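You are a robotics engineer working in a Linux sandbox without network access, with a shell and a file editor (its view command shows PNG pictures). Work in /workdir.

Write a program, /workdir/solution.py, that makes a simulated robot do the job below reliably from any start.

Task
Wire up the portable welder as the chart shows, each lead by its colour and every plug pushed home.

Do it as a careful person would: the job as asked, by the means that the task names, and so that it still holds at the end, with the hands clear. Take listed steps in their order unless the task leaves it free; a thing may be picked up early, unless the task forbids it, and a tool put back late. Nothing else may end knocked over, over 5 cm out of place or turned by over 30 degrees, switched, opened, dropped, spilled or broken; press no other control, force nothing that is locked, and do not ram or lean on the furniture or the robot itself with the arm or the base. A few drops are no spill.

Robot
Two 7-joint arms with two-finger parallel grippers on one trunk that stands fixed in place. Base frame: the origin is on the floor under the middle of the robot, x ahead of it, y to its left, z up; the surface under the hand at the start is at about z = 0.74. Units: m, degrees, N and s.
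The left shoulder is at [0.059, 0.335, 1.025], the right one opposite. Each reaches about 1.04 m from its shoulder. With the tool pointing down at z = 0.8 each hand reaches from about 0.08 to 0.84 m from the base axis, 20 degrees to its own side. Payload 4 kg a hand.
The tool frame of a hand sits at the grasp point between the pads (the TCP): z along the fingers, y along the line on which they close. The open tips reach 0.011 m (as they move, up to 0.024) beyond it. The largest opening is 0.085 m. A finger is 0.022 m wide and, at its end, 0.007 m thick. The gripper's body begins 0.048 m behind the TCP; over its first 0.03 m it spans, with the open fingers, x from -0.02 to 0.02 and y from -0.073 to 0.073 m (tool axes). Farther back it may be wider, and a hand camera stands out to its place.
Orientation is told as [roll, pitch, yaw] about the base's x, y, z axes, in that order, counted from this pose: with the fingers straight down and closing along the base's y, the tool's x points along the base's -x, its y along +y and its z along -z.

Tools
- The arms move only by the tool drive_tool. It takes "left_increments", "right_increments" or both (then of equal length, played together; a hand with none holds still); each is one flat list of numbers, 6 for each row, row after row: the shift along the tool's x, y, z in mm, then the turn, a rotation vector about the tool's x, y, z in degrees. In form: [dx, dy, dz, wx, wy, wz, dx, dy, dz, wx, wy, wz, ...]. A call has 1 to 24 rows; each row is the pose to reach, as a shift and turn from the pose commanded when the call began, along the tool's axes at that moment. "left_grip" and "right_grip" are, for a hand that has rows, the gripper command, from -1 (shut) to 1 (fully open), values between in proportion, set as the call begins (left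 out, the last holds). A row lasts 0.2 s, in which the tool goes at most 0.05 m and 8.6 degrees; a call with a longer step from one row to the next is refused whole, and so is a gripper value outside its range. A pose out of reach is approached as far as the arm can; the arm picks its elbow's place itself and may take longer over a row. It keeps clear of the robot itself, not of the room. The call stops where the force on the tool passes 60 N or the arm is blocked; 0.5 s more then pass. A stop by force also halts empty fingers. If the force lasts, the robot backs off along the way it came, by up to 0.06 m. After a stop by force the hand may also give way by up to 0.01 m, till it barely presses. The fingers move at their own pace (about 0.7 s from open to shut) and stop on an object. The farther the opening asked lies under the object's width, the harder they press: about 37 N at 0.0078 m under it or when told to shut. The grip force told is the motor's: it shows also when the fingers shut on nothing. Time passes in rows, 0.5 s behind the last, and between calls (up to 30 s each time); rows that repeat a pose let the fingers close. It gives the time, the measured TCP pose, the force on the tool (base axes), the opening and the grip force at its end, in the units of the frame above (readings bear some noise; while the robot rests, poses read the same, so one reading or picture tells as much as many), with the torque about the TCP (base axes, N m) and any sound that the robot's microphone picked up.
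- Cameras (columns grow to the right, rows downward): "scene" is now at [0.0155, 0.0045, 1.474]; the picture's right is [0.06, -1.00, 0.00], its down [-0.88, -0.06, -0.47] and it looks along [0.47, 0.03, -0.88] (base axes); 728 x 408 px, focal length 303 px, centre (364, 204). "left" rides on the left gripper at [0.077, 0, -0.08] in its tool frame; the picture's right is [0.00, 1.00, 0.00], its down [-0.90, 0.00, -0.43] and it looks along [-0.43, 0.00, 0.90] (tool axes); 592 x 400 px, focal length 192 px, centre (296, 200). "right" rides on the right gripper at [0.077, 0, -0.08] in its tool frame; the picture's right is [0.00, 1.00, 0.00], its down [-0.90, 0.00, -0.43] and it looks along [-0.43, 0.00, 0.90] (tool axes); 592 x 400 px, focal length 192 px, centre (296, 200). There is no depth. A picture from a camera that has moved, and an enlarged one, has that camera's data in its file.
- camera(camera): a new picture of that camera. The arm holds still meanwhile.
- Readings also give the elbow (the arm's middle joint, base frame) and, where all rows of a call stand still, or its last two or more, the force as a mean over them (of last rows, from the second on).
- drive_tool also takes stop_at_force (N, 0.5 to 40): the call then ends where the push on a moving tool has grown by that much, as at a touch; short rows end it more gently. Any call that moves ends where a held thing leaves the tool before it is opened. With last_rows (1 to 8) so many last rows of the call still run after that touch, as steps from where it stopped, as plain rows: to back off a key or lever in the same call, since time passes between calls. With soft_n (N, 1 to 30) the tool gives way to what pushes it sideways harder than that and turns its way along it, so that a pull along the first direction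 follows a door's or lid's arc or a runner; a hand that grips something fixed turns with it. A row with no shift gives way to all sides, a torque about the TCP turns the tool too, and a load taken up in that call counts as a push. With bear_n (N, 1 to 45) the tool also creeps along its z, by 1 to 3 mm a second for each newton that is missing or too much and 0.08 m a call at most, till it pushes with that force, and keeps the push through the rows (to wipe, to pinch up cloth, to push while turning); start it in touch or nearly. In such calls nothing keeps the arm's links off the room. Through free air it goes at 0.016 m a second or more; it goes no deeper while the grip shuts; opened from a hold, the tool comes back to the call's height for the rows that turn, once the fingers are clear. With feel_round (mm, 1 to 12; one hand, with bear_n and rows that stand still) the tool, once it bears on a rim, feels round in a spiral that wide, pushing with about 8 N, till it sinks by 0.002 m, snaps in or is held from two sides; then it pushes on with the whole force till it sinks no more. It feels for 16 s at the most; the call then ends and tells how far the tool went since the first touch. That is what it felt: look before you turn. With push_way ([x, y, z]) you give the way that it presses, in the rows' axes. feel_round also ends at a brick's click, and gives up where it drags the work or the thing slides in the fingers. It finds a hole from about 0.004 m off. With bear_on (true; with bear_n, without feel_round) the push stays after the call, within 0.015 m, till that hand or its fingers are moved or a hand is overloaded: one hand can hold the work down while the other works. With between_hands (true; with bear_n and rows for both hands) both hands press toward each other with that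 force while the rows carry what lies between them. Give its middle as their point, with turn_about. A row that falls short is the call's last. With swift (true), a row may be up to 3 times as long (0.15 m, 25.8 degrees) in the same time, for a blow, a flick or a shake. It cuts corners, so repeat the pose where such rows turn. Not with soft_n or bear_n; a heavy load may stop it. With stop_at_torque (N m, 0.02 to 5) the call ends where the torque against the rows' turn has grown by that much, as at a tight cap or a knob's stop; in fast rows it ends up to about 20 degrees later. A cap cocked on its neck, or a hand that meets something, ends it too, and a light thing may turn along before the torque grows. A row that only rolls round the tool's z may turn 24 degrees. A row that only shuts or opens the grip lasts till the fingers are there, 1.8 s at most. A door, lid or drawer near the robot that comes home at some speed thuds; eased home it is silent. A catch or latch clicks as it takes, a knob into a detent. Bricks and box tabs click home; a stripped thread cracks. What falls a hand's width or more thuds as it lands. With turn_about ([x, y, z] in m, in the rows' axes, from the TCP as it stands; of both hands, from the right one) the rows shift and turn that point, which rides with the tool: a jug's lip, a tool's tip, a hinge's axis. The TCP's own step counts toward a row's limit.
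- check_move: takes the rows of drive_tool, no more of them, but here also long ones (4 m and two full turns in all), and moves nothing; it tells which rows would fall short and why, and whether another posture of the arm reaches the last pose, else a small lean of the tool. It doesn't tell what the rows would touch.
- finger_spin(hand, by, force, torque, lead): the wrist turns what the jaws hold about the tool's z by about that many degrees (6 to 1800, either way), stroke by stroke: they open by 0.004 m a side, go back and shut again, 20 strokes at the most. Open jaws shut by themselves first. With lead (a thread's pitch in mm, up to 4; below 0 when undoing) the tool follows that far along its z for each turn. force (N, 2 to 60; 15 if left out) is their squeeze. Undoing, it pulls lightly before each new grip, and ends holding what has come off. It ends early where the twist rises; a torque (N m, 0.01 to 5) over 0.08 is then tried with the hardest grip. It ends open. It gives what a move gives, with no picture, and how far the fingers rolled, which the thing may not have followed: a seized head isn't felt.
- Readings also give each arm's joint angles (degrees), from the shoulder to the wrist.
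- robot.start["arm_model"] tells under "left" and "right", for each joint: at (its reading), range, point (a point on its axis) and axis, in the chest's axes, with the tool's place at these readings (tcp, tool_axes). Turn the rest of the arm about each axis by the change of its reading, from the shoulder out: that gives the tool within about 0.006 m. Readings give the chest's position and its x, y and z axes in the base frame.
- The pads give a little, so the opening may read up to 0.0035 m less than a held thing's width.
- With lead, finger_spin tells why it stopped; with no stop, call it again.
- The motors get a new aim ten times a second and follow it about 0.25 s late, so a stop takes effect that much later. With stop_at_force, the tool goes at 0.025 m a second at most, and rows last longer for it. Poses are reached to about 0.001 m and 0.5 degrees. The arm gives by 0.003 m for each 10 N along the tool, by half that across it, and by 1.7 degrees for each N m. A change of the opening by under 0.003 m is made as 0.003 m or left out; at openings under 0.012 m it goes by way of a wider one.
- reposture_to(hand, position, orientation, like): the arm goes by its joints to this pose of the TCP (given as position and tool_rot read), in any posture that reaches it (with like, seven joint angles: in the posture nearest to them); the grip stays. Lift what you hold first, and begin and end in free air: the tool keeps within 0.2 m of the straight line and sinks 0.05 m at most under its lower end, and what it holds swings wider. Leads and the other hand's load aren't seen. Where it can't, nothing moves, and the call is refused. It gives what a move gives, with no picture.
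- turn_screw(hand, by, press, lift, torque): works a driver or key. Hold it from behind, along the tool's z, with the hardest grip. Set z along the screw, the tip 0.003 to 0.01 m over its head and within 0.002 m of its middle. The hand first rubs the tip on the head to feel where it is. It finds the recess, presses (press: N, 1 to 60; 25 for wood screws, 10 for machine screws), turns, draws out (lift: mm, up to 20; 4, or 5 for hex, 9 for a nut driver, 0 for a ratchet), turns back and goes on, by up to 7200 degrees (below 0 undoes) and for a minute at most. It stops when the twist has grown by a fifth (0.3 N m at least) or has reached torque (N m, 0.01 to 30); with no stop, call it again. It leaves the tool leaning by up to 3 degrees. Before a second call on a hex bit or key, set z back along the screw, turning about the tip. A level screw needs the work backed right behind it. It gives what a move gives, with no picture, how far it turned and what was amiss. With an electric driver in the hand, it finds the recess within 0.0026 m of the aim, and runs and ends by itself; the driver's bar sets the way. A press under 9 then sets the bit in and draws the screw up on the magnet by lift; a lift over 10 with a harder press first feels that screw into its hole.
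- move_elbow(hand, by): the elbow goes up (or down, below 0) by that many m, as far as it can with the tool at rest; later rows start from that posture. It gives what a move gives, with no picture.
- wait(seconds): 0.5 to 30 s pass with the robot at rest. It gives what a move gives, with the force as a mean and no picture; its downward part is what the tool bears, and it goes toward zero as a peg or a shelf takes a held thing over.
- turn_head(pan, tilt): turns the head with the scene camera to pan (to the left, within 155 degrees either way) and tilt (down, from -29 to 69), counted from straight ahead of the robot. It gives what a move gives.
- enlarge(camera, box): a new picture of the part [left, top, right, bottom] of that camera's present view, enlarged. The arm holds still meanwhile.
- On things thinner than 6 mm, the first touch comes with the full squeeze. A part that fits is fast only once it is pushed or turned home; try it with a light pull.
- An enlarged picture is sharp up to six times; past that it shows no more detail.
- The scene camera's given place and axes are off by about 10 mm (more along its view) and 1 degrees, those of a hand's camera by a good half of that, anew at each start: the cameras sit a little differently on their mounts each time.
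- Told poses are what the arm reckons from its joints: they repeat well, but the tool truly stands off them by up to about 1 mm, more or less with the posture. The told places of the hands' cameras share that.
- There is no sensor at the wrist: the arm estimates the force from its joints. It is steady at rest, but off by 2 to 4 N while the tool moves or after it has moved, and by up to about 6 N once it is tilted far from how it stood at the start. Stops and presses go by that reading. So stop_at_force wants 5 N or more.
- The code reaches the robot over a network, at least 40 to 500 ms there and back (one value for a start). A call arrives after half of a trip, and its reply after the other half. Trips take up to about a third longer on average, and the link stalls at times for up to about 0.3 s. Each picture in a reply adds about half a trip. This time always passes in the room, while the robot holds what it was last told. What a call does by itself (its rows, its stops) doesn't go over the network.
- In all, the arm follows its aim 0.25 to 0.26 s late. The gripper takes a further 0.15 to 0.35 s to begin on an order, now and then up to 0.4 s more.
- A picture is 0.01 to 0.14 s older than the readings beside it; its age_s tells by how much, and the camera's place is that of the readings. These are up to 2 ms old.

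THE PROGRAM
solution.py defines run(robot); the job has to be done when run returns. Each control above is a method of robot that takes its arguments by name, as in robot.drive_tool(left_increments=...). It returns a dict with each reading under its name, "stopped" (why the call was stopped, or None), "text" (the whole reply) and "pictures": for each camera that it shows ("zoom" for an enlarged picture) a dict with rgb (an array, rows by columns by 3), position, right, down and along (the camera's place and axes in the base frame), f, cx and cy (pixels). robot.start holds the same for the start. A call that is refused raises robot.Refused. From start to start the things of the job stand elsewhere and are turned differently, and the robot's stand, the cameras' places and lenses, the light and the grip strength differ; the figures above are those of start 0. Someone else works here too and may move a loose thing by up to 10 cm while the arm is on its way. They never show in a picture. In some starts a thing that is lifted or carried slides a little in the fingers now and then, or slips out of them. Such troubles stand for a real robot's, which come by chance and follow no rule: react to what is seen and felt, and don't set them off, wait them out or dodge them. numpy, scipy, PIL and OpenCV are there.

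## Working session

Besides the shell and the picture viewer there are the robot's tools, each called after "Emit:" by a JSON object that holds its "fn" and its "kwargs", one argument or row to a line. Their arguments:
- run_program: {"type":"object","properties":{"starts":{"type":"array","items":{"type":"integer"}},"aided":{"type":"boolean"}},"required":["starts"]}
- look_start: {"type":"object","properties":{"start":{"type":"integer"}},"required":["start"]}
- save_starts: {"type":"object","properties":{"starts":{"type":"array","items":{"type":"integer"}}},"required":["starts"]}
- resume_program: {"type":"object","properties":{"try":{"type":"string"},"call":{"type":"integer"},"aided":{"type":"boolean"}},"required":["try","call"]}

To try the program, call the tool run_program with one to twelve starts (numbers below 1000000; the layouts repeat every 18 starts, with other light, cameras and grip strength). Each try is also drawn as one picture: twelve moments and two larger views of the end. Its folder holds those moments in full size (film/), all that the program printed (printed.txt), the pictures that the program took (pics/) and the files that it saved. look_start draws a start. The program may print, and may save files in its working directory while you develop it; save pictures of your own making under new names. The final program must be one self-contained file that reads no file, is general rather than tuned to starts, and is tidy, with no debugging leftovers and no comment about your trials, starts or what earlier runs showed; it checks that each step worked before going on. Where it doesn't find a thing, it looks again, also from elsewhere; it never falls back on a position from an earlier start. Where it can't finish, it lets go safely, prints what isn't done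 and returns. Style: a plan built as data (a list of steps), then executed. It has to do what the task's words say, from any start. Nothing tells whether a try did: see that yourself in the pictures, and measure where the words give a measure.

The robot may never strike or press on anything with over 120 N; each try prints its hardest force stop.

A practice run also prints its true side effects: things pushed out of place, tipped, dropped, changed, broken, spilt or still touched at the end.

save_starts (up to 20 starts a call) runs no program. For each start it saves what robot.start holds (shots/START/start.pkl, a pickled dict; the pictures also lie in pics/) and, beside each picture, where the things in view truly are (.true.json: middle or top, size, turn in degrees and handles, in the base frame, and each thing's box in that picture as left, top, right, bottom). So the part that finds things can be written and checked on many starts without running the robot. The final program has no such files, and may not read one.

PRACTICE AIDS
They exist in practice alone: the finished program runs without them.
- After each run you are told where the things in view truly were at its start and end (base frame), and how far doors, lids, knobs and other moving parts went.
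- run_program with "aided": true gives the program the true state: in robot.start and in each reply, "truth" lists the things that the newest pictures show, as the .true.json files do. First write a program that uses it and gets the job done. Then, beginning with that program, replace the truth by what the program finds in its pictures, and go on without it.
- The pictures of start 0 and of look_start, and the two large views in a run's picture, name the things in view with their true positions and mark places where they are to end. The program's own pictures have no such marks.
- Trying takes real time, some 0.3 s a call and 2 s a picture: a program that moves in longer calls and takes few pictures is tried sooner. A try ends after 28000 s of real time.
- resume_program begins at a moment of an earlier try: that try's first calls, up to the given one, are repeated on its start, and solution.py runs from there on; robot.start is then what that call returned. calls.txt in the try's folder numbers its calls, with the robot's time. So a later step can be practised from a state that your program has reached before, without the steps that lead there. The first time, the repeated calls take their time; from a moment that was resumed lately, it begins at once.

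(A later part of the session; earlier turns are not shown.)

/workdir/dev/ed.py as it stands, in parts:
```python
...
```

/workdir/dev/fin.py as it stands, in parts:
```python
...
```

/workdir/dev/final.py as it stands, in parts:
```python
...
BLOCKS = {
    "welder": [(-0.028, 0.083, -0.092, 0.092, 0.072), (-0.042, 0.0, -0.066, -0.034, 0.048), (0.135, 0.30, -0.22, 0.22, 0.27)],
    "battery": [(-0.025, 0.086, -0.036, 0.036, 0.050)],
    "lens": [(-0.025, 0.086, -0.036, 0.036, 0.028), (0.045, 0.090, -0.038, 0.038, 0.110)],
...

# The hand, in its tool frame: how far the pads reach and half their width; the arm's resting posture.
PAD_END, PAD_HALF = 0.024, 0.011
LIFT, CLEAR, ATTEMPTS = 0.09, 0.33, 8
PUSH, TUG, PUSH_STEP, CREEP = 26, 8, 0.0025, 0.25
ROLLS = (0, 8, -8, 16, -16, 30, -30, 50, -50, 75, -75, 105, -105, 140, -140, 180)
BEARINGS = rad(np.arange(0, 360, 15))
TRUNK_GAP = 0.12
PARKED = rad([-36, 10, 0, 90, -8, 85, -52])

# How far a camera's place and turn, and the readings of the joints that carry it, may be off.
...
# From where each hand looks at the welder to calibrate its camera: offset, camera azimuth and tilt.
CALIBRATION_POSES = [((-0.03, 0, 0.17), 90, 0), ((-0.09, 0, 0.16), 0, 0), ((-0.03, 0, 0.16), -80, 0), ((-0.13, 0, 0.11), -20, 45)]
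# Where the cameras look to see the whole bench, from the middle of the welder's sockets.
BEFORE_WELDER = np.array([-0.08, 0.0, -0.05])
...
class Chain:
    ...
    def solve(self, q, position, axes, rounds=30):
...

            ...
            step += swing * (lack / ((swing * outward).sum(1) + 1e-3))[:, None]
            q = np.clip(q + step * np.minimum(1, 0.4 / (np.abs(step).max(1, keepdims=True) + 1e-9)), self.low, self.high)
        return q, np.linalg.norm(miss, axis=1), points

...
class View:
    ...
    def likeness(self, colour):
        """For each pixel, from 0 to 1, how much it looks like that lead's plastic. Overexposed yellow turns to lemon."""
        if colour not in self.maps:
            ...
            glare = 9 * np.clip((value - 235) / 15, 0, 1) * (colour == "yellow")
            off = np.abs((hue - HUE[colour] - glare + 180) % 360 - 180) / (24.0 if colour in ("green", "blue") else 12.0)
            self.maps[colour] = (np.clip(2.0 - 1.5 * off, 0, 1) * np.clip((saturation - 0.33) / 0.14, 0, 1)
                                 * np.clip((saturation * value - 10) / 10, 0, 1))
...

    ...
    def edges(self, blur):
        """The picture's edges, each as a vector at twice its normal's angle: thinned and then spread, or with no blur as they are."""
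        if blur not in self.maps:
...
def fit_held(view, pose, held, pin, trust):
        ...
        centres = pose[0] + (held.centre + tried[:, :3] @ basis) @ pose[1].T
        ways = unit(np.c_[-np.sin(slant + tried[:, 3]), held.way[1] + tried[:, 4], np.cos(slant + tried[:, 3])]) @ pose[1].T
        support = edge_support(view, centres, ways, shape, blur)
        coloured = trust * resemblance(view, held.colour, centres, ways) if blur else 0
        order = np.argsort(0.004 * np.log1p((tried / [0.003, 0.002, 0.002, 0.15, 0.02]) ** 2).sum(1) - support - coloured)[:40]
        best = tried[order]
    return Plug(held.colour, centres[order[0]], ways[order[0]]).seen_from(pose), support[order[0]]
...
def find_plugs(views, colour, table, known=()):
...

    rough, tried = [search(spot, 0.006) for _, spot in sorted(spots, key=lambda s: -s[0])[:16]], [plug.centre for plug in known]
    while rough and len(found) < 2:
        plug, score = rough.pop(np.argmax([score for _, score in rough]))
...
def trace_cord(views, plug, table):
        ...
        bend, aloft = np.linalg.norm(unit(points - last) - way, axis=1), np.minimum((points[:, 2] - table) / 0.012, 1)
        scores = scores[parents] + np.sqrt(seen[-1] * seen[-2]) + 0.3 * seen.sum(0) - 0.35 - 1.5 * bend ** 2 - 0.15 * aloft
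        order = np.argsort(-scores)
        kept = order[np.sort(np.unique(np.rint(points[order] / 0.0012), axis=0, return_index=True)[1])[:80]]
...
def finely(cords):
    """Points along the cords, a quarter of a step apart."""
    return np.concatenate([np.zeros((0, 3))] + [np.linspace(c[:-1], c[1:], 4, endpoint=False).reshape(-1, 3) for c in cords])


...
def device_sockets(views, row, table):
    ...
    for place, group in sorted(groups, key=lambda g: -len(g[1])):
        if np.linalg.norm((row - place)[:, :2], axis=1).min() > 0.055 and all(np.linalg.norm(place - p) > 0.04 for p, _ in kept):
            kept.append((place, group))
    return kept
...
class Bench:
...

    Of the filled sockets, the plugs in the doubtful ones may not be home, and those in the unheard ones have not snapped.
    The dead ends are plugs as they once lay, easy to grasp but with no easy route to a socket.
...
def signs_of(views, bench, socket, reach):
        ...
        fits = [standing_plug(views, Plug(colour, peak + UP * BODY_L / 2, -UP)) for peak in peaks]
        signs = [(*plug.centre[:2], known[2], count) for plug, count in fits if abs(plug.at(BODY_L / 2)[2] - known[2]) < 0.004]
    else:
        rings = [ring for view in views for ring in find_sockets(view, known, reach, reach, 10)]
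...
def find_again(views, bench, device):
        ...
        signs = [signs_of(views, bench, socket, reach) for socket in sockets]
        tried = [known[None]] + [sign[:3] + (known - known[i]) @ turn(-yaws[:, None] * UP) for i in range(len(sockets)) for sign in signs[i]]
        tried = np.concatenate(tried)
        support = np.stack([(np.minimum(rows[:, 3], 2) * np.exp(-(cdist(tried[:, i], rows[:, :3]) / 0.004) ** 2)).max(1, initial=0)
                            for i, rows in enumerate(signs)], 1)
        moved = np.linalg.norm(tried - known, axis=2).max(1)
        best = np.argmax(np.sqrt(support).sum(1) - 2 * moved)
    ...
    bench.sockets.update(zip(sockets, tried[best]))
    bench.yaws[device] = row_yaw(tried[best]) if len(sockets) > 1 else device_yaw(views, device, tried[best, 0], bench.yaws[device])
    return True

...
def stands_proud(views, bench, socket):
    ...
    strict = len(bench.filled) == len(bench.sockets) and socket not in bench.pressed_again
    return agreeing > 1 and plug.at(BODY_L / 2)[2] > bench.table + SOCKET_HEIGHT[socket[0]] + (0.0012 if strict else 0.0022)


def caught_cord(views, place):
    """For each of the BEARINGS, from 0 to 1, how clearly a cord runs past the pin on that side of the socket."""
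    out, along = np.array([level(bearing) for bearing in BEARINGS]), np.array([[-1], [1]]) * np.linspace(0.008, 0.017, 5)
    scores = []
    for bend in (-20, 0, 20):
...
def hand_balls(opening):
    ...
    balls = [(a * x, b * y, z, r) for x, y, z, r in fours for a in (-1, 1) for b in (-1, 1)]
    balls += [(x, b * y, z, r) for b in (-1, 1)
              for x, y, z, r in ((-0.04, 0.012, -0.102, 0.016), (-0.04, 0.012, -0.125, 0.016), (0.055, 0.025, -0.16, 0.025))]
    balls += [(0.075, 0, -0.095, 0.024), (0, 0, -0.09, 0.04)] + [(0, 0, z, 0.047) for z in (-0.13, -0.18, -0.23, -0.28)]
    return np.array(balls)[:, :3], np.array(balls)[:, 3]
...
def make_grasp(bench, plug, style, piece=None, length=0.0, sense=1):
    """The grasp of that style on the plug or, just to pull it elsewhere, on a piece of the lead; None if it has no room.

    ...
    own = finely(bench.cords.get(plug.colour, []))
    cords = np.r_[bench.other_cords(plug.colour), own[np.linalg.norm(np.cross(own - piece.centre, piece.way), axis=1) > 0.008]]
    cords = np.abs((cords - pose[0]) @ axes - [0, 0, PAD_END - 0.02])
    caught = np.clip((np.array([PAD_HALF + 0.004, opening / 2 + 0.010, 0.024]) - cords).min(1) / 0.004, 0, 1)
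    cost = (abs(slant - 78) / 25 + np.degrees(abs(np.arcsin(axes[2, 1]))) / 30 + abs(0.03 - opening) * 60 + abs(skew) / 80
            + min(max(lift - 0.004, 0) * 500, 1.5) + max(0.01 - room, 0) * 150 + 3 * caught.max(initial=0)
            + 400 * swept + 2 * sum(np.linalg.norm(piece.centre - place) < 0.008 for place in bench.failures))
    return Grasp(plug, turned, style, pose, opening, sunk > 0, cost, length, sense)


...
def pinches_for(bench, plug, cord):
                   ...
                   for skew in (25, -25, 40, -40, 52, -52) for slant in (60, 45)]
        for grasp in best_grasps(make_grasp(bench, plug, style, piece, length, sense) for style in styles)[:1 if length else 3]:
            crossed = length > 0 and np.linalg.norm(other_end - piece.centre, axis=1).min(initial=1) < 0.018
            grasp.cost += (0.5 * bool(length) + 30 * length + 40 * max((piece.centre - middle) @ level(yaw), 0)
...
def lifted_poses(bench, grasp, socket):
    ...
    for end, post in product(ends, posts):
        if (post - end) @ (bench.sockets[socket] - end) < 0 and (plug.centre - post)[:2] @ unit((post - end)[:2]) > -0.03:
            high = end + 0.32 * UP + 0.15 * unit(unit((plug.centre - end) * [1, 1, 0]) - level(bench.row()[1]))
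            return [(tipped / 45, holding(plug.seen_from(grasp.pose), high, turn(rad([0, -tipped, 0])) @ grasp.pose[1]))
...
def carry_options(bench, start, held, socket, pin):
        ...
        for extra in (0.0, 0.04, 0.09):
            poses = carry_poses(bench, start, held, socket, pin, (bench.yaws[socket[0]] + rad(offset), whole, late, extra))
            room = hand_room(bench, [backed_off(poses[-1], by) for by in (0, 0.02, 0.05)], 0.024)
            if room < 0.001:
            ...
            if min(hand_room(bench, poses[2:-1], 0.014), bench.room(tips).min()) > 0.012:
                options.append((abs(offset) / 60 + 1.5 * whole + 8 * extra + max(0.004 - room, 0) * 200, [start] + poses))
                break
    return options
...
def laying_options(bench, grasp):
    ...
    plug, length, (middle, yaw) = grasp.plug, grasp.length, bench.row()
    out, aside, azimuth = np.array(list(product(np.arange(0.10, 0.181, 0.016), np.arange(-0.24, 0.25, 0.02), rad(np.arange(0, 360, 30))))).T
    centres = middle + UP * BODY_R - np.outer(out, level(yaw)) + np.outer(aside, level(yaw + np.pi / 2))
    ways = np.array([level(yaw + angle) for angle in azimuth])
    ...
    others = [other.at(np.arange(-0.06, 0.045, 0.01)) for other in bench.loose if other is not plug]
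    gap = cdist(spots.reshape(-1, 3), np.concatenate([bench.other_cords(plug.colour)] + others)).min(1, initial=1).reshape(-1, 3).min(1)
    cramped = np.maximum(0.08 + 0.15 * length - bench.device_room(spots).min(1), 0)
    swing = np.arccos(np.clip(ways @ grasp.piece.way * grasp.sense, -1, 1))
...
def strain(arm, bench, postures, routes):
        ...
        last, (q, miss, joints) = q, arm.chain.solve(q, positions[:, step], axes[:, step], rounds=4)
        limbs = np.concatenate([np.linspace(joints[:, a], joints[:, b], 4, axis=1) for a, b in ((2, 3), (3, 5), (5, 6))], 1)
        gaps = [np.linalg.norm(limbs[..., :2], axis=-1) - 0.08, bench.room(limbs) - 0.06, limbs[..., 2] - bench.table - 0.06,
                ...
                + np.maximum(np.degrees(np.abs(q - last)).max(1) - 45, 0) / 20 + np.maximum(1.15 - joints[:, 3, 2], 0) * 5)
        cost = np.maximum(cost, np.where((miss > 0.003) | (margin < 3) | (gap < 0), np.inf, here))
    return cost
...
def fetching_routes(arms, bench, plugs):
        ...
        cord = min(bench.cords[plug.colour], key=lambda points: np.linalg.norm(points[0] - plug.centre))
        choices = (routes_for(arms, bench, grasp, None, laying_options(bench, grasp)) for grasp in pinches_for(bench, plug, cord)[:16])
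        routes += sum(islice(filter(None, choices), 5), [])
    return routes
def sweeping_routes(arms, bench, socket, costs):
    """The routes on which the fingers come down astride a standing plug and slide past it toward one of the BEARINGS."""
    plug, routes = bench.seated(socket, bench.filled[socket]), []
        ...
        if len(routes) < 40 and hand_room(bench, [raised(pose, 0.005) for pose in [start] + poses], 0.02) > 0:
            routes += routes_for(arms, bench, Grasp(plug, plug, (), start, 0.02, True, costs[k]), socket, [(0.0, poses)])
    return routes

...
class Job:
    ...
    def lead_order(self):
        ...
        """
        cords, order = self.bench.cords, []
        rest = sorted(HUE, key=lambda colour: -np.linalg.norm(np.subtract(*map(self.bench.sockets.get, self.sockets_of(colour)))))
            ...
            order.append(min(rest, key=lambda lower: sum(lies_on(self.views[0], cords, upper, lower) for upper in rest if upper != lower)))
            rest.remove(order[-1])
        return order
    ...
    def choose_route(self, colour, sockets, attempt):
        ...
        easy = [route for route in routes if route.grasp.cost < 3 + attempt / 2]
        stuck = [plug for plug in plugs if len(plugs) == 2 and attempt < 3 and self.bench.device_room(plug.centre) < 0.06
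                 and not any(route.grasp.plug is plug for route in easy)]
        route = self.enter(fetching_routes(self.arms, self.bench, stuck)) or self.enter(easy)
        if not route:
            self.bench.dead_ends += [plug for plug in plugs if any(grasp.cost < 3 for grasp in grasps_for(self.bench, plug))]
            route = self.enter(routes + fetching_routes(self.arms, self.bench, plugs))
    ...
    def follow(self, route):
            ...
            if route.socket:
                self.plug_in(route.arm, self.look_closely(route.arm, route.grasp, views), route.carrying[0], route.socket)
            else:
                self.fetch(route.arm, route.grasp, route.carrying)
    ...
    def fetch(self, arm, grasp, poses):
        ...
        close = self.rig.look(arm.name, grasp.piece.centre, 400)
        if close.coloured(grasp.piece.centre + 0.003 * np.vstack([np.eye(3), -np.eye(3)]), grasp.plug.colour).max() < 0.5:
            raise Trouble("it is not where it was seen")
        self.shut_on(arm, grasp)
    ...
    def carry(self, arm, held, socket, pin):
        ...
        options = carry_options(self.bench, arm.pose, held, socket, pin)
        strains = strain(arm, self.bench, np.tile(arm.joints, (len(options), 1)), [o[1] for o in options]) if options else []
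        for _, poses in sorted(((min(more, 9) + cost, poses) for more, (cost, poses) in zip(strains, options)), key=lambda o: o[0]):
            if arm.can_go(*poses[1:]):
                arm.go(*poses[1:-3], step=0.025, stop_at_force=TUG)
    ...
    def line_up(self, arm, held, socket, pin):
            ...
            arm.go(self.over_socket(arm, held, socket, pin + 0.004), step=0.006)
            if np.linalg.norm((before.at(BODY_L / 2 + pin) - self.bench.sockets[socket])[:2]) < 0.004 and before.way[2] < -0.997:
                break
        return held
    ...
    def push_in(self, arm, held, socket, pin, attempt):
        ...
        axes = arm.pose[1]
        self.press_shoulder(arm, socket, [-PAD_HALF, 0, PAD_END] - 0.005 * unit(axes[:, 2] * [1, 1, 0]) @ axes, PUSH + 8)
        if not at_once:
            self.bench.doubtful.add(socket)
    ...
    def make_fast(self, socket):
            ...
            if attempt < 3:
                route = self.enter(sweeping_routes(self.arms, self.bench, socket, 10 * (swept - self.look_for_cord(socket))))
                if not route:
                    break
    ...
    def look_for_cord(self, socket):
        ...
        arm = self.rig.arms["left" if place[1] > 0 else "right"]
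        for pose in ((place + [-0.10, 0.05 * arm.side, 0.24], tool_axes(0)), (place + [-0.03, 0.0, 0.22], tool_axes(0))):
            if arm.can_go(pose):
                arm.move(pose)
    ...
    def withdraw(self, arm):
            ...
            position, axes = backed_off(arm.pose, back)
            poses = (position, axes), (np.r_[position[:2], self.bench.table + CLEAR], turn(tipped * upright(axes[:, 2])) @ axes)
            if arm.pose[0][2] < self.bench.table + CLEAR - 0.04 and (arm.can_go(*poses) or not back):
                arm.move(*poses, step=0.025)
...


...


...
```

```bash
cd /workdir/dev; cat > e6.py <<'E'
from ed import *
sub('p1.py',"how much it looks like that lead's plastic. Overexposed yellow turns to lemon.","how much it looks like that lead's plastic. Glare turns yellow to lemon.")
sub('p1.py',"The picture's edges, each as a vector at twice its normal's angle: thinned and then spread, or with no blur as they are.","The picture's edges, each as a vector at twice its normal's angle; with a blur, thinned and then spread.")
sub('p2b.py',"    Of the filled sockets, the plugs in the doubtful ones may not be home, and those in the unheard ones have not snapped.","    The plugs in the doubtful sockets may not be home, and those in the unheard ones have not snapped.")
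sub('p4.py',"The grasp of that style on the plug or, just to pull it elsewhere, on a piece of the lead; None if it has no room.","The grasp of that style on the plug or, just to pull it elsewhere, on a piece of the lead; None without room.")
sub('p4.py',"The routes on which the fingers come down astride a standing plug and slide past it toward one of the BEARINGS.","The routes on which the fingers come down astride a standing plug and slide past it to one of the BEARINGS.")
sub('p2b.py','''        if np.linalg.norm((row - place)[:, :2], axis=1).min() > 0.055 and all(np.linalg.norm(place - p) > 0.04 for p, _ in kept):
''','''        off_welder = np.linalg.norm((row - place)[:, :2], axis=1).min() > 0.055
        if off_welder and all(np.linalg.norm(place - other) > 0.04 for other, _ in kept):
''')
sub('p2b.py','''    bench.yaws[device] = row_yaw(tried[best]) if len(sockets) > 1 else device_yaw(views, device, tried[best, 0], bench.yaws[device])
''','''    bench.yaws[device] = (row_yaw(tried[best]) if len(sockets) > 1
                          else device_yaw(views, device, tried[best, 0], bench.yaws[device]))
''')
sub('p2b.py','''    return agreeing > 1 and plug.at(BODY_L / 2)[2] > bench.table + SOCKET_HEIGHT[socket[0]] + (0.0012 if strict else 0.0022)
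''','''    gap = plug.at(BODY_L / 2)[2] - bench.table - SOCKET_HEIGHT[socket[0]]
    return agreeing > 1 and gap > (0.0012 if strict else 0.0022)
''')
sub('p2b.py','''    out, along = np.array([level(bearing) for bearing in BEARINGS]), np.array([[-1], [1]]) * np.linspace(0.008, 0.017, 5)
''','''    out = np.array([level(bearing) for bearing in BEARINGS])
    along = np.array([[-1], [1]]) * np.linspace(0.008, 0.017, 5)
''')
sub('p2b.py','''        tried = [known[None]] + [sign[:3] + (known - known[i]) @ turn(-yaws[:, None] * UP) for i in range(len(sockets)) for sign in signs[i]]
        tried = np.concatenate(tried)
        support = np.stack([(np.minimum(rows[:, 3], 2) * np.exp(-(cdist(tried[:, i], rows[:, :3]) / 0.004) ** 2)).max(1, initial=0)
                            for i, rows in enumerate(signs)], 1)
''','''        tried = np.concatenate([known[None]] + [sign[:3] + (known - known[i]) @ turn(-yaws[:, None] * UP)
                                                for i in range(len(sockets)) for sign in signs[i]])
        votes = [np.minimum(rows[:, 3], 2) * np.exp(-(cdist(tried[:, i], rows[:, :3]) / 0.004) ** 2)
                 for i, rows in enumerate(signs)]
        support = np.stack([vote.max(1, initial=0) for vote in votes], 1)
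''')
sub('p2c.py','''        scores = scores[parents] + np.sqrt(seen[-1] * seen[-2]) + 0.3 * seen.sum(0) - 0.35 - 1.5 * bend ** 2 - 0.15 * aloft
''','''        scores = (scores[parents] + np.sqrt(seen[-1] * seen[-2]) + 0.3 * seen.sum(0)
                  - 0.35 - 1.5 * bend ** 2 - 0.15 * aloft)
''')
sub('p2c.py','''    return np.concatenate([np.zeros((0, 3))] + [np.linspace(c[:-1], c[1:], 4, endpoint=False).reshape(-1, 3) for c in cords])
''','''    points = [np.linspace(cord[:-1], cord[1:], 4, endpoint=False).reshape(-1, 3) for cord in cords]
    return np.concatenate([np.zeros((0, 3))] + points)
''')
sub('p1.py','''            q = np.clip(q + step * np.minimum(1, 0.4 / (np.abs(step).max(1, keepdims=True) + 1e-9)), self.low, self.high)
''','''            step *= np.minimum(1, 0.4 / (np.abs(step).max(1, keepdims=True) + 1e-9))
            q = np.clip(q + step, self.low, self.high)
''')
sub('p1.py','''            off = np.abs((hue - HUE[colour] - glare + 180) % 360 - 180) / (24.0 if colour in ("green", "blue") else 12.0)
''','''            width = 24.0 if colour in ("green", "blue") else 12.0
            off = np.abs((hue - HUE[colour] - glare + 180) % 360 - 180) / width
''')
sub('p1.py','''(-0.042, 0.0, -0.066, -0.034, 0.048), (0.135''','''(-0.042, 0.0, -0.066, -0.034, 0.048),
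               (0.135''')
sub('p1.py','''((-0.09, 0, 0.16), 0, 0), ((-0.03''','''((-0.09, 0, 0.16), 0, 0),
                     ((-0.03''')
sub('p2.py','''    rough, tried = [search(spot, 0.006) for _, spot in sorted(spots, key=lambda s: -s[0])[:16]], [plug.centre for plug in known]
''','''    rough = [search(spot, 0.006) for _, spot in sorted(spots, key=lambda s: -s[0])[:16]]
    tried = [plug.centre for plug in known]
''')
sub('p2.py','''        ways = unit(np.c_[-np.sin(slant + tried[:, 3]), held.way[1] + tried[:, 4], np.cos(slant + tried[:, 3])]) @ pose[1].T
''','''        slants = slant + tried[:, 3]
        ways = unit(np.c_[-np.sin(slants), held.way[1] + tried[:, 4], np.cos(slants)]) @ pose[1].T
''')
sub('p2.py','''        order = np.argsort(0.004 * np.log1p((tried / [0.003, 0.002, 0.002, 0.15, 0.02]) ** 2).sum(1) - support - coloured)[:40]
''','''        unlikely = np.log1p((tried / [0.003, 0.002, 0.002, 0.15, 0.02]) ** 2).sum(1)
        order = np.argsort(0.004 * unlikely - support - coloured)[:40]
''')
sub('p2b.py','''        signs = [(*plug.centre[:2], known[2], count) for plug, count in fits if abs''','''        signs = [(*plug.centre[:2], known[2], count) for plug, count in fits
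                 if abs''')
sub('p4.py','''    balls += [(x, b * y, z, r) for b in (-1, 1)
              for x, y, z, r in ((-0.04, 0.012, -0.102, 0.016), (-0.04, 0.012, -0.125, 0.016), (0.055, 0.025, -0.16, 0.025))]
''','''    pairs = [(-0.04, 0.012, -0.102, 0.016), (-0.04, 0.012, -0.125, 0.016), (0.055, 0.025, -0.16, 0.025)]
    balls += [(x, b * y, z, r) for b in (-1, 1) for x, y, z, r in pairs]
''')
sub('p4.py','''    cords = np.r_[bench.other_cords(plug.colour), own[np.linalg.norm(np.cross(own - piece.centre, piece.way), axis=1) > 0.008]]
''','''    astray = np.linalg.norm(np.cross(own - piece.centre, piece.way), axis=1) > 0.008
    cords = np.r_[bench.other_cords(plug.colour), own[astray]]
''')
between_marks('p4.py','    cost = (abs(slant - 78)','    return Grasp(plug, turned','''    cost = (abs(slant - 78) / 25 + np.degrees(abs(np.arcsin(axes[2, 1]))) / 30 + abs(0.03 - opening) * 60
            + abs(skew) / 80 + min(max(lift - 0.004, 0) * 500, 1.5) + max(0.01 - room, 0) * 150
            + 3 * caught.max(initial=0) + 400 * swept
            + 2 * sum(np.linalg.norm(piece.centre - place) < 0.008 for place in bench.failures))
''')
sub('p4.py','''        for grasp in best_grasps(make_grasp(bench, plug, style, piece, length, sense) for style in styles)[:1 if length else 3]:
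''','''        best = best_grasps(make_grasp(bench, plug, style, piece, length, sense) for style in styles)
        for grasp in best[:1 if length else 3]:
''')
sub('p4.py','''        if (post - end) @ (bench.sockets[socket] - end) < 0 and (plug.centre - post)[:2] @ unit((post - end)[:2]) > -0.03:
''','''        beyond = (plug.centre - post)[:2] @ unit((post - end)[:2]) > -0.03
        if beyond and (post - end) @ (bench.sockets[socket] - end) < 0:
''')
sub('p4.py','''            poses = carry_poses(bench, start, held, socket, pin, (bench.yaws[socket[0]] + rad(offset), whole, late, extra))
''','''            style = (bench.yaws[socket[0]] + rad(offset), whole, late, extra)
            poses = carry_poses(bench, start, held, socket, pin, style)
''')
sub('p4.py','''                options.append((abs(offset) / 60 + 1.5 * whole + 8 * extra + max(0.004 - room, 0) * 200, [start] + poses))
''','''                cost = abs(offset) / 60 + 1.5 * whole + 8 * extra + max(0.004 - room, 0) * 200
                options.append((cost, [start] + poses))
''')
sub('p4.py','''    out, aside, azimuth = np.array(list(product(np.arange(0.10, 0.181, 0.016), np.arange(-0.24, 0.25, 0.02), rad(np.arange(0, 360, 30))))).T
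''','''    places = product(np.arange(0.10, 0.181, 0.016), np.arange(-0.24, 0.25, 0.02), rad(np.arange(0, 360, 30)))
    out, aside, azimuth = np.array(list(places)).T
''')
sub('p4.py','''    gap = cdist(spots.reshape(-1, 3), np.concatenate([bench.other_cords(plug.colour)] + others)).min(1, initial=1).reshape(-1, 3).min(1)
''','''    others = np.concatenate([bench.other_cords(plug.colour)] + others)
    gap = cdist(spots.reshape(-1, 3), others).min(1, initial=1).reshape(-1, 3).min(1)
''')
between_marks('p4.py','        limbs = np.concatenate([np.linspace(joints','        cost = np.maximum(cost','''        limbs = [np.linspace(joints[:, a], joints[:, b], 4, axis=1) for a, b in ((2, 3), (3, 5), (5, 6))]
        limbs = np.concatenate(limbs, 1)
        gaps = [np.linalg.norm(limbs[..., :2], axis=-1) - 0.08, np.linalg.norm(limbs[..., :2] - other, axis=-1) - 0.12,
                bench.room(limbs) - 0.06, limbs[..., 2] - bench.table - 0.06]
        gap, margin = np.min(gaps, axis=(0, 2)), arm.chain.margin(q)
        jump, elbow = np.degrees(np.abs(q - last)).max(1), joints[:, 3, 2]
        here = (np.maximum(18 - margin, 0) / 8 + np.maximum(0.05 - gap, 0) * 30
                + np.maximum(jump - 45, 0) / 20 + np.maximum(1.15 - elbow, 0) * 5)
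''')
sub('p4.py','''laying_options(bench, grasp)) for grasp in pinches_for''','''laying_options(bench, grasp))
                   for grasp in pinches_for''')
sub('p4.py','''            routes += routes_for(arms, bench, Grasp(plug, plug, (), start, 0.02, True, costs[k]), socket, [(0.0, poses)])
''','''            astride = Grasp(plug, plug, (), start, 0.02, True, costs[k])
            routes += routes_for(arms, bench, astride, socket, [(0.0, poses)])
''')
between_marks('p5.py','        cords, order = self.bench.cords, []','            rest.remove(order[-1])','''        def span(colour):
            first, second = self.sockets_of(colour)
            return np.linalg.norm(self.bench.sockets[first] - self.bench.sockets[second])

        def covered(lower):
            return sum(lies_on(self.views[0], self.bench.cords, upper, lower) for upper in rest if upper != lower)

        order, rest = [], sorted(HUE, key=span, reverse=True)
        while rest:
            order.append(min(rest, key=covered))
''')
sub('p5.py','''        stuck = [plug for plug in plugs if len(plugs) == 2 and attempt < 3 and self.bench.device_room(plug.centre) < 0.06
''','''        stuck = [plug for plug in plugs
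                 if len(plugs) == 2 and attempt < 3 and self.bench.device_room(plug.centre) < 0.06
''')
sub('p5.py','''[plug for plug in plugs if any(grasp.cost < 3 for grasp in grasps_for(self.bench, plug))]''','''[plug for plug in plugs if any(g.cost < 3 for g in grasps_for(self.bench, plug))]''')
sub('p5.py','''                self.plug_in(route.arm, self.look_closely(route.arm, route.grasp, views), route.carrying[0], route.socket)
''','''                grasp = self.look_closely(route.arm, route.grasp, views)
                self.plug_in(route.arm, grasp, route.carrying[0], route.socket)
''')
sub('p5.py','''        if close.coloured(grasp.piece.centre + 0.003 * np.vstack([np.eye(3), -np.eye(3)]), grasp.plug.colour).max() < 0.5:
''','''        around = grasp.piece.centre + 0.003 * np.vstack([np.eye(3), -np.eye(3)])
        if close.coloured(around, grasp.plug.colour).max() < 0.5:
''')
between_marks('p5.py','        strains = strain(arm, self.bench, np.tile','            if arm.can_go(*poses[1:]):','''        costs, ways = [cost for cost, _ in options], [poses for _, poses in options]
        if ways:
            costs += np.minimum(strain(arm, self.bench, np.tile(arm.joints, (len(ways), 1)), ways), 9)
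        for poses in (ways[k] for k in np.argsort(costs, kind="stable")):
''')
sub('p5.py','costs, ways = [cost for cost, _ in options], [poses','costs, ways = np.array([cost for cost, _ in options]), [poses')
sub('p5.py','''            if np.linalg.norm((before.at(BODY_L / 2 + pin) - self.bench.sockets[socket])[:2]) < 0.004 and before.way[2] < -0.997:
''','''            off = before.at(BODY_L / 2 + pin) - self.bench.sockets[socket]
            if np.linalg.norm(off[:2]) < 0.004 and before.way[2] < -0.997:
''')
sub('p5.py','''        self.press_shoulder(arm, socket, [-PAD_HALF, 0, PAD_END] - 0.005 * unit(axes[:, 2] * [1, 1, 0]) @ axes, PUSH + 8)
''','''        spot = [-PAD_HALF, 0, PAD_END] - 0.005 * unit(axes[:, 2] * [1, 1, 0]) @ axes
        self.press_shoulder(arm, socket, spot, PUSH + 8)
''')
sub('p5.py','''                route = self.enter(sweeping_routes(self.arms, self.bench, socket, 10 * (swept - self.look_for_cord(socket))))
''','''                costs = 10 * (swept - self.look_for_cord(socket))
                route = self.enter(sweeping_routes(self.arms, self.bench, socket, costs))
''')
sub('p5.py','''        for pose in ((place + [-0.10, 0.05 * arm.side, 0.24], tool_axes(0)), (place + [-0.03, 0.0, 0.22], tool_axes(0))):
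''','''        for offset in ([-0.10, 0.05 * arm.side, 0.24], [-0.03, 0.0, 0.22]):
            pose = (place + offset, tool_axes(0))
''')
sub('p5.py','''            poses = (position, axes), (np.r_[position[:2], self.bench.table + CLEAR], turn(tipped * upright(axes[:, 2])) @ axes)
''','''            above = np.r_[position[:2], self.bench.table + CLEAR]
            poses = (position, axes), (above, turn(tipped * upright(axes[:, 2])) @ axes)
''')
sub('p5.py','''        return [f"the {colour} plug {'may not be home' if socket in self.bench.filled else 'is not'} in the {socket[0]}'s socket"
                for colour in self.chart for socket in self.sockets_of(colour)
                if socket not in self.bench.filled or socket in self.bench.doubtful]
''','''        filled = self.bench.filled
        return [f"the {colour} plug {'may not be home' if socket in filled else 'is not'} in the {socket[0]}'s socket"
                for colour in self.chart for socket in self.sockets_of(colour)
                if socket not in filled or socket in self.bench.doubtful]
''')
sub('p5.py','''    return [("connect", colour) for colour in order] + [("make_fast", socket) for colour in order for socket in job.sockets_of(colour)]
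''','''    return ([("connect", colour) for colour in order]
            + [("make_fast", socket) for colour in order for socket in job.sockets_of(colour)])
''')
E
python3 e6.py; sh mk.sh; python3 fin.py; awk 'length>120' final.py; sed -n 1,240p p2.py
```

```text
1915 lines; over 120: 1 over 130: 1 over 140: 0
                                      unit(ways[parents] + random.normal(0, min(swing, 0.6) * shrink if shrink < 1 else swing, (count, 3))))


# ---------------------------------------------------------------- plugs

FRONT = 15


@dataclass
class Plug:
    """The middle of a plug's body and the way that its pin points."""
    colour: str
    centre: np.ndarray
    way: np.ndarray

    def at(self, along):
        return self.centre + np.multiply.outer(along, self.way)

    def seen_from(self, pose):
        return Plug(self.colour, (self.centre - pose[0]) @ pose[1], self.way @ pose[1])

    def carried_to(self, pose):
        return Plug(self.colour, pose[0] + pose[1] @ self.centre, pose[1] @ self.way)


def across(way):
    """Two unit vectors at right angles to way and to each other; the first is level."""
    first = unit(np.cross(way, UP) + [0.0, 1e-9, 0.0])
    return first, np.cross(way, first)


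def resemblance(view, colour, centres, ways):
    """For many poses, how well a plug's body and boot would explain the picture: up to 1."""
    sight = unit(centres - view.pose()[0])
    side = unit(np.cross(ways, sight))
    ahead, end_on = np.cross(sight, side), np.abs((ways * sight).sum(-1))[:, None]
    half, cap = BODY_L / 2 * np.sqrt(1.0001 - end_on ** 2), BODY_R * end_on

    def mean(spots):
        """Each spot: so many half lengths, end caps and millimetres ahead, and so many millimetres aside."""
        halves, caps, more, aside = np.array(spots).T
        along = halves * half + caps * cap + 0.001 * more
        points = centres[:, None] + along[..., None] * ahead[:, None] + 0.001 * aside[:, None] * side[:, None]
        return view.coloured(points, colour).mean(1)

    body = mean([(s, 0.6 * s, -2 * s, t) for s in (-1, -0.4, 0.4, 1) for t in (-4.8, 0, 4.8)])
    boot = mean([(-1, -1, more, 0) for more in (-1, -4, -7)])
    beside = np.sort([mean([(s, 0, 0, t) for s in (-0.9, 0, 0.9)]) for t in (-10, 10)], axis=0)
    before = mean([(1, 1, 3, 0), (1, 0.7, 3, -5), (1, 0.7, 3, 5)])
    behind = mean([(-1, -0.5, -4, t) for t in (-6.5, 6.5)])
    return body * (0.7 + 0.3 * boot) - 0.8 * beside[0] - 0.2 * beside[1] - 0.7 * before - 0.4 * behind


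def agreement(views, colour, centres, ways):
    """The resemblance over several pictures; the best two count most, as others may be blocked."""
    scores = -np.sort(-np.clip([resemblance(view, colour, centres, ways) for view in views], 0, 1), axis=0)
    return scores[0] if len(views) == 1 else (scores[0] + scores[1]) / 2 + 0.25 * scores[2:3].sum(0)


def search_pose(views, plug, reach, swing, settle):
    """The pose near that of plug which agrees best with the pictures, and its score.

    settle turns tried centres and ways into possible ones, and gives a bonus for each.
    """
    random, centres, ways = np.random.default_rng(0), plug.centre[None], plug.way[None]
    for shrink, count in ((1.0, 2000), (0.5, 800), (0.25, 600), (0.12, 400)):
        parents = random.integers(len(centres), size=count)
        centres, ways, bonus = settle(centres[parents] + random.normal(0, reach * shrink, (count, 3)),
                                      unit(ways[parents] + random.normal(0, min(swing, 0.6) * shrink if shrink < 1 else swing, (count, 3))))
        scores = agreement(views, plug.colour, centres, ways)
        best = np.argsort(-scores - bonus)[:20]
        centres, ways = centres[best], ways[best]
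    return Plug(plug.colour, centres[0], ways[0]), scores[best[0]] + min(bonus[best[0]], 0)


def in_the_open(table, others):
    """For search_pose: no plug is inside the table or another plug, and many lie flat."""
    def settle(centres, ways):
        flat = (np.arange(len(ways)) % 2 == 0) & (centres[:, 2] < table + 0.018)
        ways[flat] = unit(ways[flat] * [1, 1, 0])
        lowest = table + BODY_L / 2 * np.abs(ways[:, 2]) + BODY_R * np.sqrt(1.0001 - ways[:, 2] ** 2)
        centres[:, 2] = np.where(flat, lowest, np.maximum(centres[:, 2], lowest))
        taken = np.reshape([other.at(np.linspace(-0.012, 0.012, 7)) for other in others], (-1, 3))
        gaps = [cdist(centres + along * ways, taken).min(1, initial=1) for along in (-0.008, 0, 0.008)]
        return centres, ways, 0.05 * flat - 150 * np.maximum(0.0125 - np.min(gaps, axis=0), 0)
    return settle


def plug_shape(pin=None):
    """The edges by which a plug is known: arcs (place, radius, rounding, angles) and flanks (places, radii).

    Without a pin it is the coloured part's outline, of which the first FRONT points are the body's front.
    With a pin's length it is what the hand's camera sees of a plug between the pads.
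    """
    back, boot = -BODY_L / 2, np.linspace(0.6, 0.95, 3)
    arcs = [(BODY_L / 2 - ROUNDING, BODY_R, ROUNDING, np.linspace(20, 160, FRONT))]
    flanks = [(back - BOOT_L * boot, np.interp(boot, (0, 1), BOOT_R))]
    if pin is None:
        return (arcs + [(back + ROUNDING, BODY_R, ROUNDING, -np.r_[10:41:10, 140:171:10])],
                flanks + [(np.linspace(-0.012, 0.012, 10), np.full(10, BODY_R))])
    arcs += [(back + ROUNDING, BODY_R, ROUNDING, -np.r_[30:51:10, 130:151:10]),
             (back, BOOT_R[0], 0.0, np.linspace(20, 160, 6)), (back - BOOT_L, BOOT_R[1], 0.0, np.linspace(20, 160, 6))]
    if pin > BODY_L:
        arcs.append((BODY_L / 2 + pin - ROUNDING, PIN_R, ROUNDING, np.linspace(45, 135, 7)))
    return arcs, flanks + [(np.linspace(0.009, 0.013, 5), np.full(5, BODY_R))]


def outline(view, centres, ways, shape):
    """For many poses, points on the edges of the plug's shape and their outward normals in the picture."""
    (eye, axes), centres, ways = view.pose(), centres[:, None], ways[:, None]
    side = unit(np.cross(ways, centres - eye))
    near, points, normals = np.cross(ways, side), [], []
    for along, radius, rounding, degrees in shape[0]:
        middle, angles = centres + along * ways, rad(degrees)[:, None]
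        radial = np.cos(angles) * side + np.sin(angles) * near * np.sign(((middle - eye) * ways).sum(-1, keepdims=True))
        ring = middle + (radius - rounding) * radial
        out = unit(np.cross(np.cross(ways, radial), ring - eye))
        normals.append(out * np.sign((out * radial).sum(-1, keepdims=True)))
        points.append(ring + rounding * normals[-1])
    for (along, radii), sign in product(shape[1], (-1, 1)):
        lean = np.clip(radii[:, None] / np.abs(((centres - eye) * near).sum(-1, keepdims=True)), 0, 0.9)
        out = sign * np.sqrt(1 - lean ** 2) * side + lean * near
        points.append(centres + along[:, None] * ways + radii[:, None] * out)
        normals.append(out - np.polyfit(along, radii, 1)[0] * ways)
    return np.concatenate(points, 1), unit(np.concatenate(normals, 1) @ axes[:, :2])


def edge_support(view, centres, ways, shape, blur):
    """For many poses, the share of the shape's edges that run along edges in the picture."""
    points, normals = outline(view, centres, ways, shape)
    field = view.read(view.project(points), view.edges(blur))
    along = (field[..., 0] + 1j * field[..., 1]) * (normals[..., 0] - 1j * normals[..., 1]) ** 2
    return np.minimum(along.real, 1).mean(1)


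def edge_offsets(view, colour, pixels, normals, reach):
    """How far along each normal the plug's edge lies, in pixels, and whether there is one.

    The front arc mirrors its surroundings, so it need not show the plug's colour.
    """
    steps = np.arange(-round(2 * reach) - 6, round(2 * reach) + 7) / 2
    lines = pixels[:, None] + steps[:, None] * normals[:, None]
    profile, like = view.read(lines), view.read(lines, view.likeness(colour))
    slope = np.linalg.norm(profile[:, 7:-5] - profile[:, 5:-7], axis=-1)
    outside = np.minimum(like[:, 12:], like[:, 9:-3])
    drop = np.clip(np.maximum(like[:, :-12], like[:, 3:-9]) - outside, 0, 1)
    drop[:FRONT] = np.maximum(drop, 0.6 * (1 - outside))[:FRONT]
    merit = slope * drop * np.exp(-0.5 * (steps[6:-6] / reach) ** 2)
    rows, best = np.arange(len(lines)), np.clip(merit.argmax(1), 1, slope.shape[1] - 2)
    low, middle, high = (slope[rows, best + k] for k in (-1, 0, 1))
    between_steps = np.clip(0.5 * (high - low) / np.maximum(2 * middle - low - high, 1e-3), -1, 1)
    return steps[6:-6][best] + between_steps / 2, (drop[rows, best] > 0.35) & (middle > 4) & view.inside(pixels)


def fit_plug(views, plug, spread, expected=None, reach=0.004):
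    """Fit the plug's outline to the edges in the pictures. Gives it, and each picture's share of matched outline.

    spread, in the base frame, is how far the centre and the way may stray from the expected plug: two 3 x 3
    matrices that turn a difference into standard deviations.
    """
    expected = expected or plug
    for reach in np.geomspace(reach, 0.0006, 7):
        swings = np.array(across(plug.way))
        rows = [np.c_[spread[0], np.zeros((3, 2))], np.c_[np.zeros((3, 3)), spread[1] @ np.cross(swings, plug.way).T]]
        misses, shares = [spread[0] @ (expected.centre - plug.centre), spread[1] @ (expected.way - plug.way)], []
        for view in views:
            points, normals = (part[0] for part in outline(view, plug.centre[None], plug.way[None], plug_shape()))
            pixels, size = view.project(points), view.pixel_size(plug.centre)
            offsets, found = edge_offsets(view, plug.colour, pixels, normals, max(reach / size, 1.5))
            moves = list(np.eye(3)) + [np.cross(swing, points - plug.centre) for swing in swings]
            slopes = np.stack([((view.project(points + 1e-5 * m) - pixels) * normals).sum(1) / 1e-5 for m in moves], 1)
            weight = found / (1 + (offsets / max(0.4 * reach / size, 0.8)) ** 2) / (1.0 + 0.0002 / size)
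            rows.append(slopes * weight[:, None])
            misses.append(offsets * weight)
            shares.append(np.mean(found & (np.abs(offsets) < 0.8 + 0.0004 / size)))
        step = np.linalg.lstsq(np.concatenate(rows), np.concatenate(misses), rcond=None)[0]
        plug = Plug(plug.colour, plug.centre + step[:3], turn(step[3:] @ swings) @ plug.way)
    return plug, np.array(shares)


def fit_held(view, pose, held, pin, trust):
    """The pose between the pads, in the tool frame, of a plug last known as held; and how well it fits.

    trust is the weight of the plug's colour, against its edges, in the rough search.
    """
    random, slant, shape = np.random.default_rng(0), np.arctan2(-held.way[0], held.way[2]), plug_shape(pin)
    sight = unit((held.centre - (view.pose()[0] - pose[0]) @ pose[1]) * [1, 0, 1])
    basis, best = np.array([np.cross(sight, [0, 1, 0]), [0, 1, 0], sight]), np.zeros((1, 5))
    stages = [(1, 5, 6000), (0.4, 5, 3000), (0.2, 2.5, 2000), (0.08, 2.5, 1500)] + [(0.03, 0, 800)] * 4
    for shrink, blur, count in stages:
        noise = random.normal(size=(count, 5)) * shrink * [0.005, 0.001, 0.004, 0.4, 0.08]
        one, other = best[random.integers(len(best), size=(2, count))]
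        tried = one + noise + (blur == 0) * random.normal(size=(count, 1)) * (one - other)
        centres = pose[0] + (held.centre + tried[:, :3] @ basis) @ pose[1].T
        slants = slant + tried[:, 3]
        ways = unit(np.c_[-np.sin(slants), held.way[1] + tried[:, 4], np.cos(slants)]) @ pose[1].T
        support = edge_support(view, centres, ways, shape, blur)
        coloured = trust * resemblance(view, held.colour, centres, ways) if blur else 0
        unlikely = np.log1p((tried / [0.003, 0.002, 0.002, 0.15, 0.02]) ** 2).sum(1)
        order = np.argsort(0.004 * unlikely - support - coloured)[:40]
        best = tried[order]
    return Plug(held.colour, centres[order[0]], ways[order[0]]).seen_from(pose), support[order[0]]


def in_line(view, a, b):
    return np.linalg.norm(view.project(a.centre) - view.project(b.centre)) * view.pixel_size(a.centre) < 0.009


def find_plugs(views, colour, table, known=()):
    """The plugs of that colour, other than the known ones, that two pictures or more show; the clearest first."""
    heights, spots = table + BODY_R + np.arange(0, 0.14, 0.003), []
    for view in views:
        for pixel, width in zip(*view.blobs(colour)):
            line = view.at_height(pixel, heights[:, None])
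            if 0.0033 < width * view.pixel_size(line[0]) < 0.016:
                cross = 0.003 * np.vstack([np.eye(3), -np.eye(3)])
                votes = sum(v.coloured(line[:, None] + cross, colour).mean(1) for v in views if v is not view)
                best = np.argmax(votes - 2 * (heights - table))
                if votes[best] > 0.6 and all(np.linalg.norm(line[best] - spot) > 0.005 for _, spot in spots):
                    spots.append((votes[best], line[best]))
    found = list(known)

    def search(spot, reach):
        return search_pose(views, Plug(colour, spot, UP), reach, 9.0, in_the_open(table, found))

    rough = [search(spot, 0.006) for _, spot in sorted(spots, key=lambda s: -s[0])[:16]]
    tried = [plug.centre for plug in known]
    while rough and len(found) < 2:
        plug, score = rough.pop(np.argmax([score for _, score in rough]))
        if score > 0.55 and all(np.linalg.norm(plug.centre - centre) > 0.011 for centre in tried):
            tried.append(plug.centre)
            near = [view for view in views if resemblance(view, colour, plug.centre[None], plug.way[None])[0] > 0.2
                    and not any(in_line(view, plug, other) for other in found)]
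            plug, shares = fit_plug(near, plug, spread=(np.eye(3) / 0.002, np.eye(3) / 0.1))
            if np.sort(shares)[-2:].sum() > 1.0:
                found.append(plug)
                rough = [(other, score) for other, score in rough if np.linalg.norm(other.centre - plug.centre) > 0.02]
                rough += [search(plug.centre + side * 0.015 * across(plug.way)[0], 0.008) for side in (-1, 1)]
    return found[len(known):]
```

```bash
cd /workdir/dev; cat > e7.py <<'E'
from ed import *
sub('p2.py','''        centres, ways, bonus = settle(centres[parents] + random.normal(0, reach * shrink, (count, 3)),
                                      unit(ways[parents] + random.normal(0, min(swing, 0.6) * shrink if shrink < 1 else swing, (count, 3))))
''','''        stray = min(swing, 0.6) * shrink if shrink < 1 else swing
        centres, ways, bonus = settle(centres[parents] + random.normal(0, reach * shrink, (count, 3)),
                                      unit(ways[parents] + random.normal(0, stray, (count, 3))))
''')
sub('p2.py','FRONT = 15\n','# How many points of a plug\'s outline lie on the front of its body.\nFRONT = 15\n')
sub('p1.py','''# The hand, in its tool frame: how far the pads reach and half their width; the arm's resting posture.
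PAD_END, PAD_HALF = 0.024, 0.011
LIFT, CLEAR, ATTEMPTS = 0.09, 0.33, 8
PUSH, TUG, PUSH_STEP, CREEP = 26, 8, 0.0025, 0.25
ROLLS = (0, 8, -8, 16, -16, 30, -30, 50, -50, 75, -75, 105, -105, 140, -140, 180)
BEARINGS = rad(np.arange(0, 360, 15))
TRUNK_GAP = 0.12
PARKED = rad([-36, 10, 0, 90, -8, 85, -52])
''','''# The robot: how far the pads reach and half their width, the elbow's gap from the trunk, and the resting posture.
PAD_END, PAD_HALF, TRUNK_GAP = 0.024, 0.011, 0.12
PARKED = rad([-36, 10, 0, 90, -8, 85, -52])
# How high a plug is lifted, and the height over the table at which the hand is clear of all cords.
LIFT, CLEAR = 0.09, 0.33
# The force that pushes a plug home, and the one that tells of a snagged cord.
PUSH, TUG = 26, 8
# A straight push goes in steps this long; the hand creeps outward by this share of what the arm gives.
PUSH_STEP, CREEP = 0.0025, 0.25
# The attempts for one lead, the rolls tried round a plug, and the sides from which a standing plug may be swept.
ATTEMPTS = 8
ROLLS = (0, 8, -8, 16, -16, 30, -30, 50, -50, 75, -75, 105, -105, 140, -140, 180)
BEARINGS = rad(np.arange(0, 360, 15))
''')
E
python3 e7.py; sh mk.sh; python3 fin.py; python3 - <<'E'
import ast,re,builtins,symtable
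s=open('/workdir/dev/final.py').read(); t=ast.parse(s)
defs=set()
for n in ast.walk(t):
    if isinstance(n,(ast.FunctionDef,ast.ClassDef)): defs.add(n.name)
for n in t.body:
    if isinstance(n,ast.Assign):
        for x in ast.walk(n.targets[0]):
            if isinstance(x,ast.Name): defs.add(x.id)
    if isinstance(n,(ast.Import,ast.ImportFrom)):
        for a in n.names: defs.add(a.asname or a.name)
print('unused',[d for d in defs if len(re.findall(r'\b'+d+r'\b',s))<2])
# undefined globals and unused locals
top=symtable.symtable(s,'f','exec'); G={x.get_name() for x in top.get_symbols() if x.is_assigned() or x.is_imported()}
def walk(tb):
    for x in tb.get_symbols():
        if x.is_global() and x.is_referenced() and x.get_name() not in G and not hasattr(builtins,x.get_name()): print('undefined',tb.get_name(),x.get_name())
    for c in tb.get_children(): walk(c)
walk(top)
for f in ast.walk(t):
    if isinstance(f,ast.FunctionDef):
        st={x.id for x in ast.walk(f) if isinstance(x,ast.Name) and isinstance(x.ctx,ast.Store)}|{a.arg for a in f.args.args}
        ld={x.id for x in ast.walk(f) if isinstance(x,ast.Name) and isinstance(x.ctx,ast.Load)}
        if st-ld-{'_','self'}: print('unused local',f.name,st-ld-{'_','self'})
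attrs={x.attr for x in ast.walk(t) if isinstance(x,ast.Attribute) and isinstance(x.ctx,ast.Store)}
print('unread attrs',[a for a in attrs if not any(isinstance(x,ast.Attribute) and x.attr==a and isinstance(x.ctx,ast.Load) for x in ast.walk(t))])
print([l for l in s.split('\n') if re.search(r'\b(trial|run \d|start \d|earlier|debug|open\()',l)])
E
cat p2c.py; sed -n '/^def has_come_out/,$p' p2b.py
```

```text
1922 lines; over 120: 0 over 130: 0 over 140: 0
unused []
unread attrs []
['        (trial, places), seen = split(x), np.zeros_like(pixels)', '            seen[numbers] = view.project(places[index[numbers]], trial[cameras.index(view.camera)])', '        return np.concatenate([((seen - pixels) * sizes).ravel() / 0.0003, (trial / MOUNT_SPREAD).ravel(),']


# ---------------------------------------------------------------- cords

def trace_cord(views, plug, table):
    """Points CORD_STEP apart, from the plug's middle along its cord for as far as the pictures show that."""
    maps = [cv2.GaussianBlur(view.strands(plug.colour), (0, 0), 1.0) for view in views]
    random, count = np.random.default_rng(0), 900
    paths, scores = plug.at(-np.arange(0, BODY_L / 2 + BOOT_L + 0.001, CORD_STEP))[None], np.zeros(1)
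    best = (0.0, paths[0])
    for _ in range(round(CORD_L / CORD_STEP) - 1):
        parents = np.arange(count) % len(paths)
        last, way = paths[parents, -1], unit(paths[parents, -1] - paths[parents, -2])
        points = last + CORD_STEP * unit(way + random.normal(0, 0.22, (count, 3)))
        points[:, 2] = np.maximum(points[:, 2], table + CORD_R)
        pixels = [view.project(points) for view in views]
        seen = np.sort([view.read(at, image) * view.inside(at) for view, at, image in zip(views, pixels, maps)], axis=0)
        bend, aloft = np.linalg.norm(unit(points - last) - way, axis=1), np.minimum((points[:, 2] - table) / 0.012, 1)
        scores = (scores[parents] + np.sqrt(seen[-1] * seen[-2]) + 0.3 * seen.sum(0)
                  - 0.35 - 1.5 * bend ** 2 - 0.15 * aloft)
        order = np.argsort(-scores)
        kept = order[np.sort(np.unique(np.rint(points[order] / 0.0012), axis=0, return_index=True)[1])[:80]]
        paths, scores = np.concatenate([paths[parents[kept]], points[kept, None]], 1), scores[kept]
        if scores[0] > best[0]:
            best = (scores[0], paths[0])
        elif scores[0] < best[0] - 4:
            break
    return best[1]


def finely(cords):
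    """Points along the cords, a quarter of a step apart."""
    points = [np.linspace(cord[:-1], cord[1:], 4, endpoint=False).reshape(-1, 3) for cord in cords]
    return np.concatenate([np.zeros((0, 3))] + points)


def lies_on(view, cords, upper, lower):
    """Whether the lead of the upper colour is the one that shows where the two cross."""
    points, others = finely(cords[upper]), finely(cords[lower])
    crossings = points[(cdist(view.project(points), view.project(others)) < 1.0).any(1)]
    return (view.sample(view.strands(upper), crossings) - view.sample(view.strands(lower), crossings)).sum() > 0.5
def has_come_out(views, bench, socket):
    """Whether the socket shows its hole again or, if its plug never snapped, just no longer shows that."""
    place = bench.sockets[socket]
    seen = [view.coloured(place + np.outer([0.007, 0.014, 0.021], UP), bench.filled[socket]).mean() for view in views]
    return shows_hole(views[0], place) or (socket in bench.unheard and np.median(seen) < 0.2)


def stands_in(plug, place):
    """Whether the plug's pin is in the socket at that place."""
    along = (place - plug.centre) @ plug.way
    return plug.way[2] < -0.9 and 0.008 < along < 0.035 and np.linalg.norm(plug.at(along) - place) < 0.005


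def stands_proud(views, bench, socket):
    """Whether there is a gap under the plug. Once all plugs are in, even a slight one is worth another push."""
    plug, agreeing = standing_plug(views, bench.seated(socket, bench.filled[socket]))
    strict = len(bench.filled) == len(bench.sockets) and socket not in bench.pressed_again
    gap = plug.at(BODY_L / 2)[2] - bench.table - SOCKET_HEIGHT[socket[0]]
    return agreeing > 1 and gap > (0.0012 if strict else 0.0022)


def caught_cord(views, place):
    """For each of the BEARINGS, from 0 to 1, how clearly a cord runs past the pin on that side of the socket."""
    out = np.array([level(bearing) for bearing in BEARINGS])
    along = np.array([[-1], [1]]) * np.linspace(0.008, 0.017, 5)
    scores = []
    for bend in (-20, 0, 20):
        points = (place + UP * CORD_R + out[:, None, None] * (PIN_R + CORD_R + bend * along[..., None] ** 2)
                  + np.cross(UP, out)[:, None, None] * along[..., None])
        for colour in HUE:
            seen = np.sort([view.coloured(points, colour) for view in views], axis=0)[-3:].mean((0, 3))
            scores.append(np.sqrt(seen.prod(1)))
    return np.max(scores, axis=0)
```

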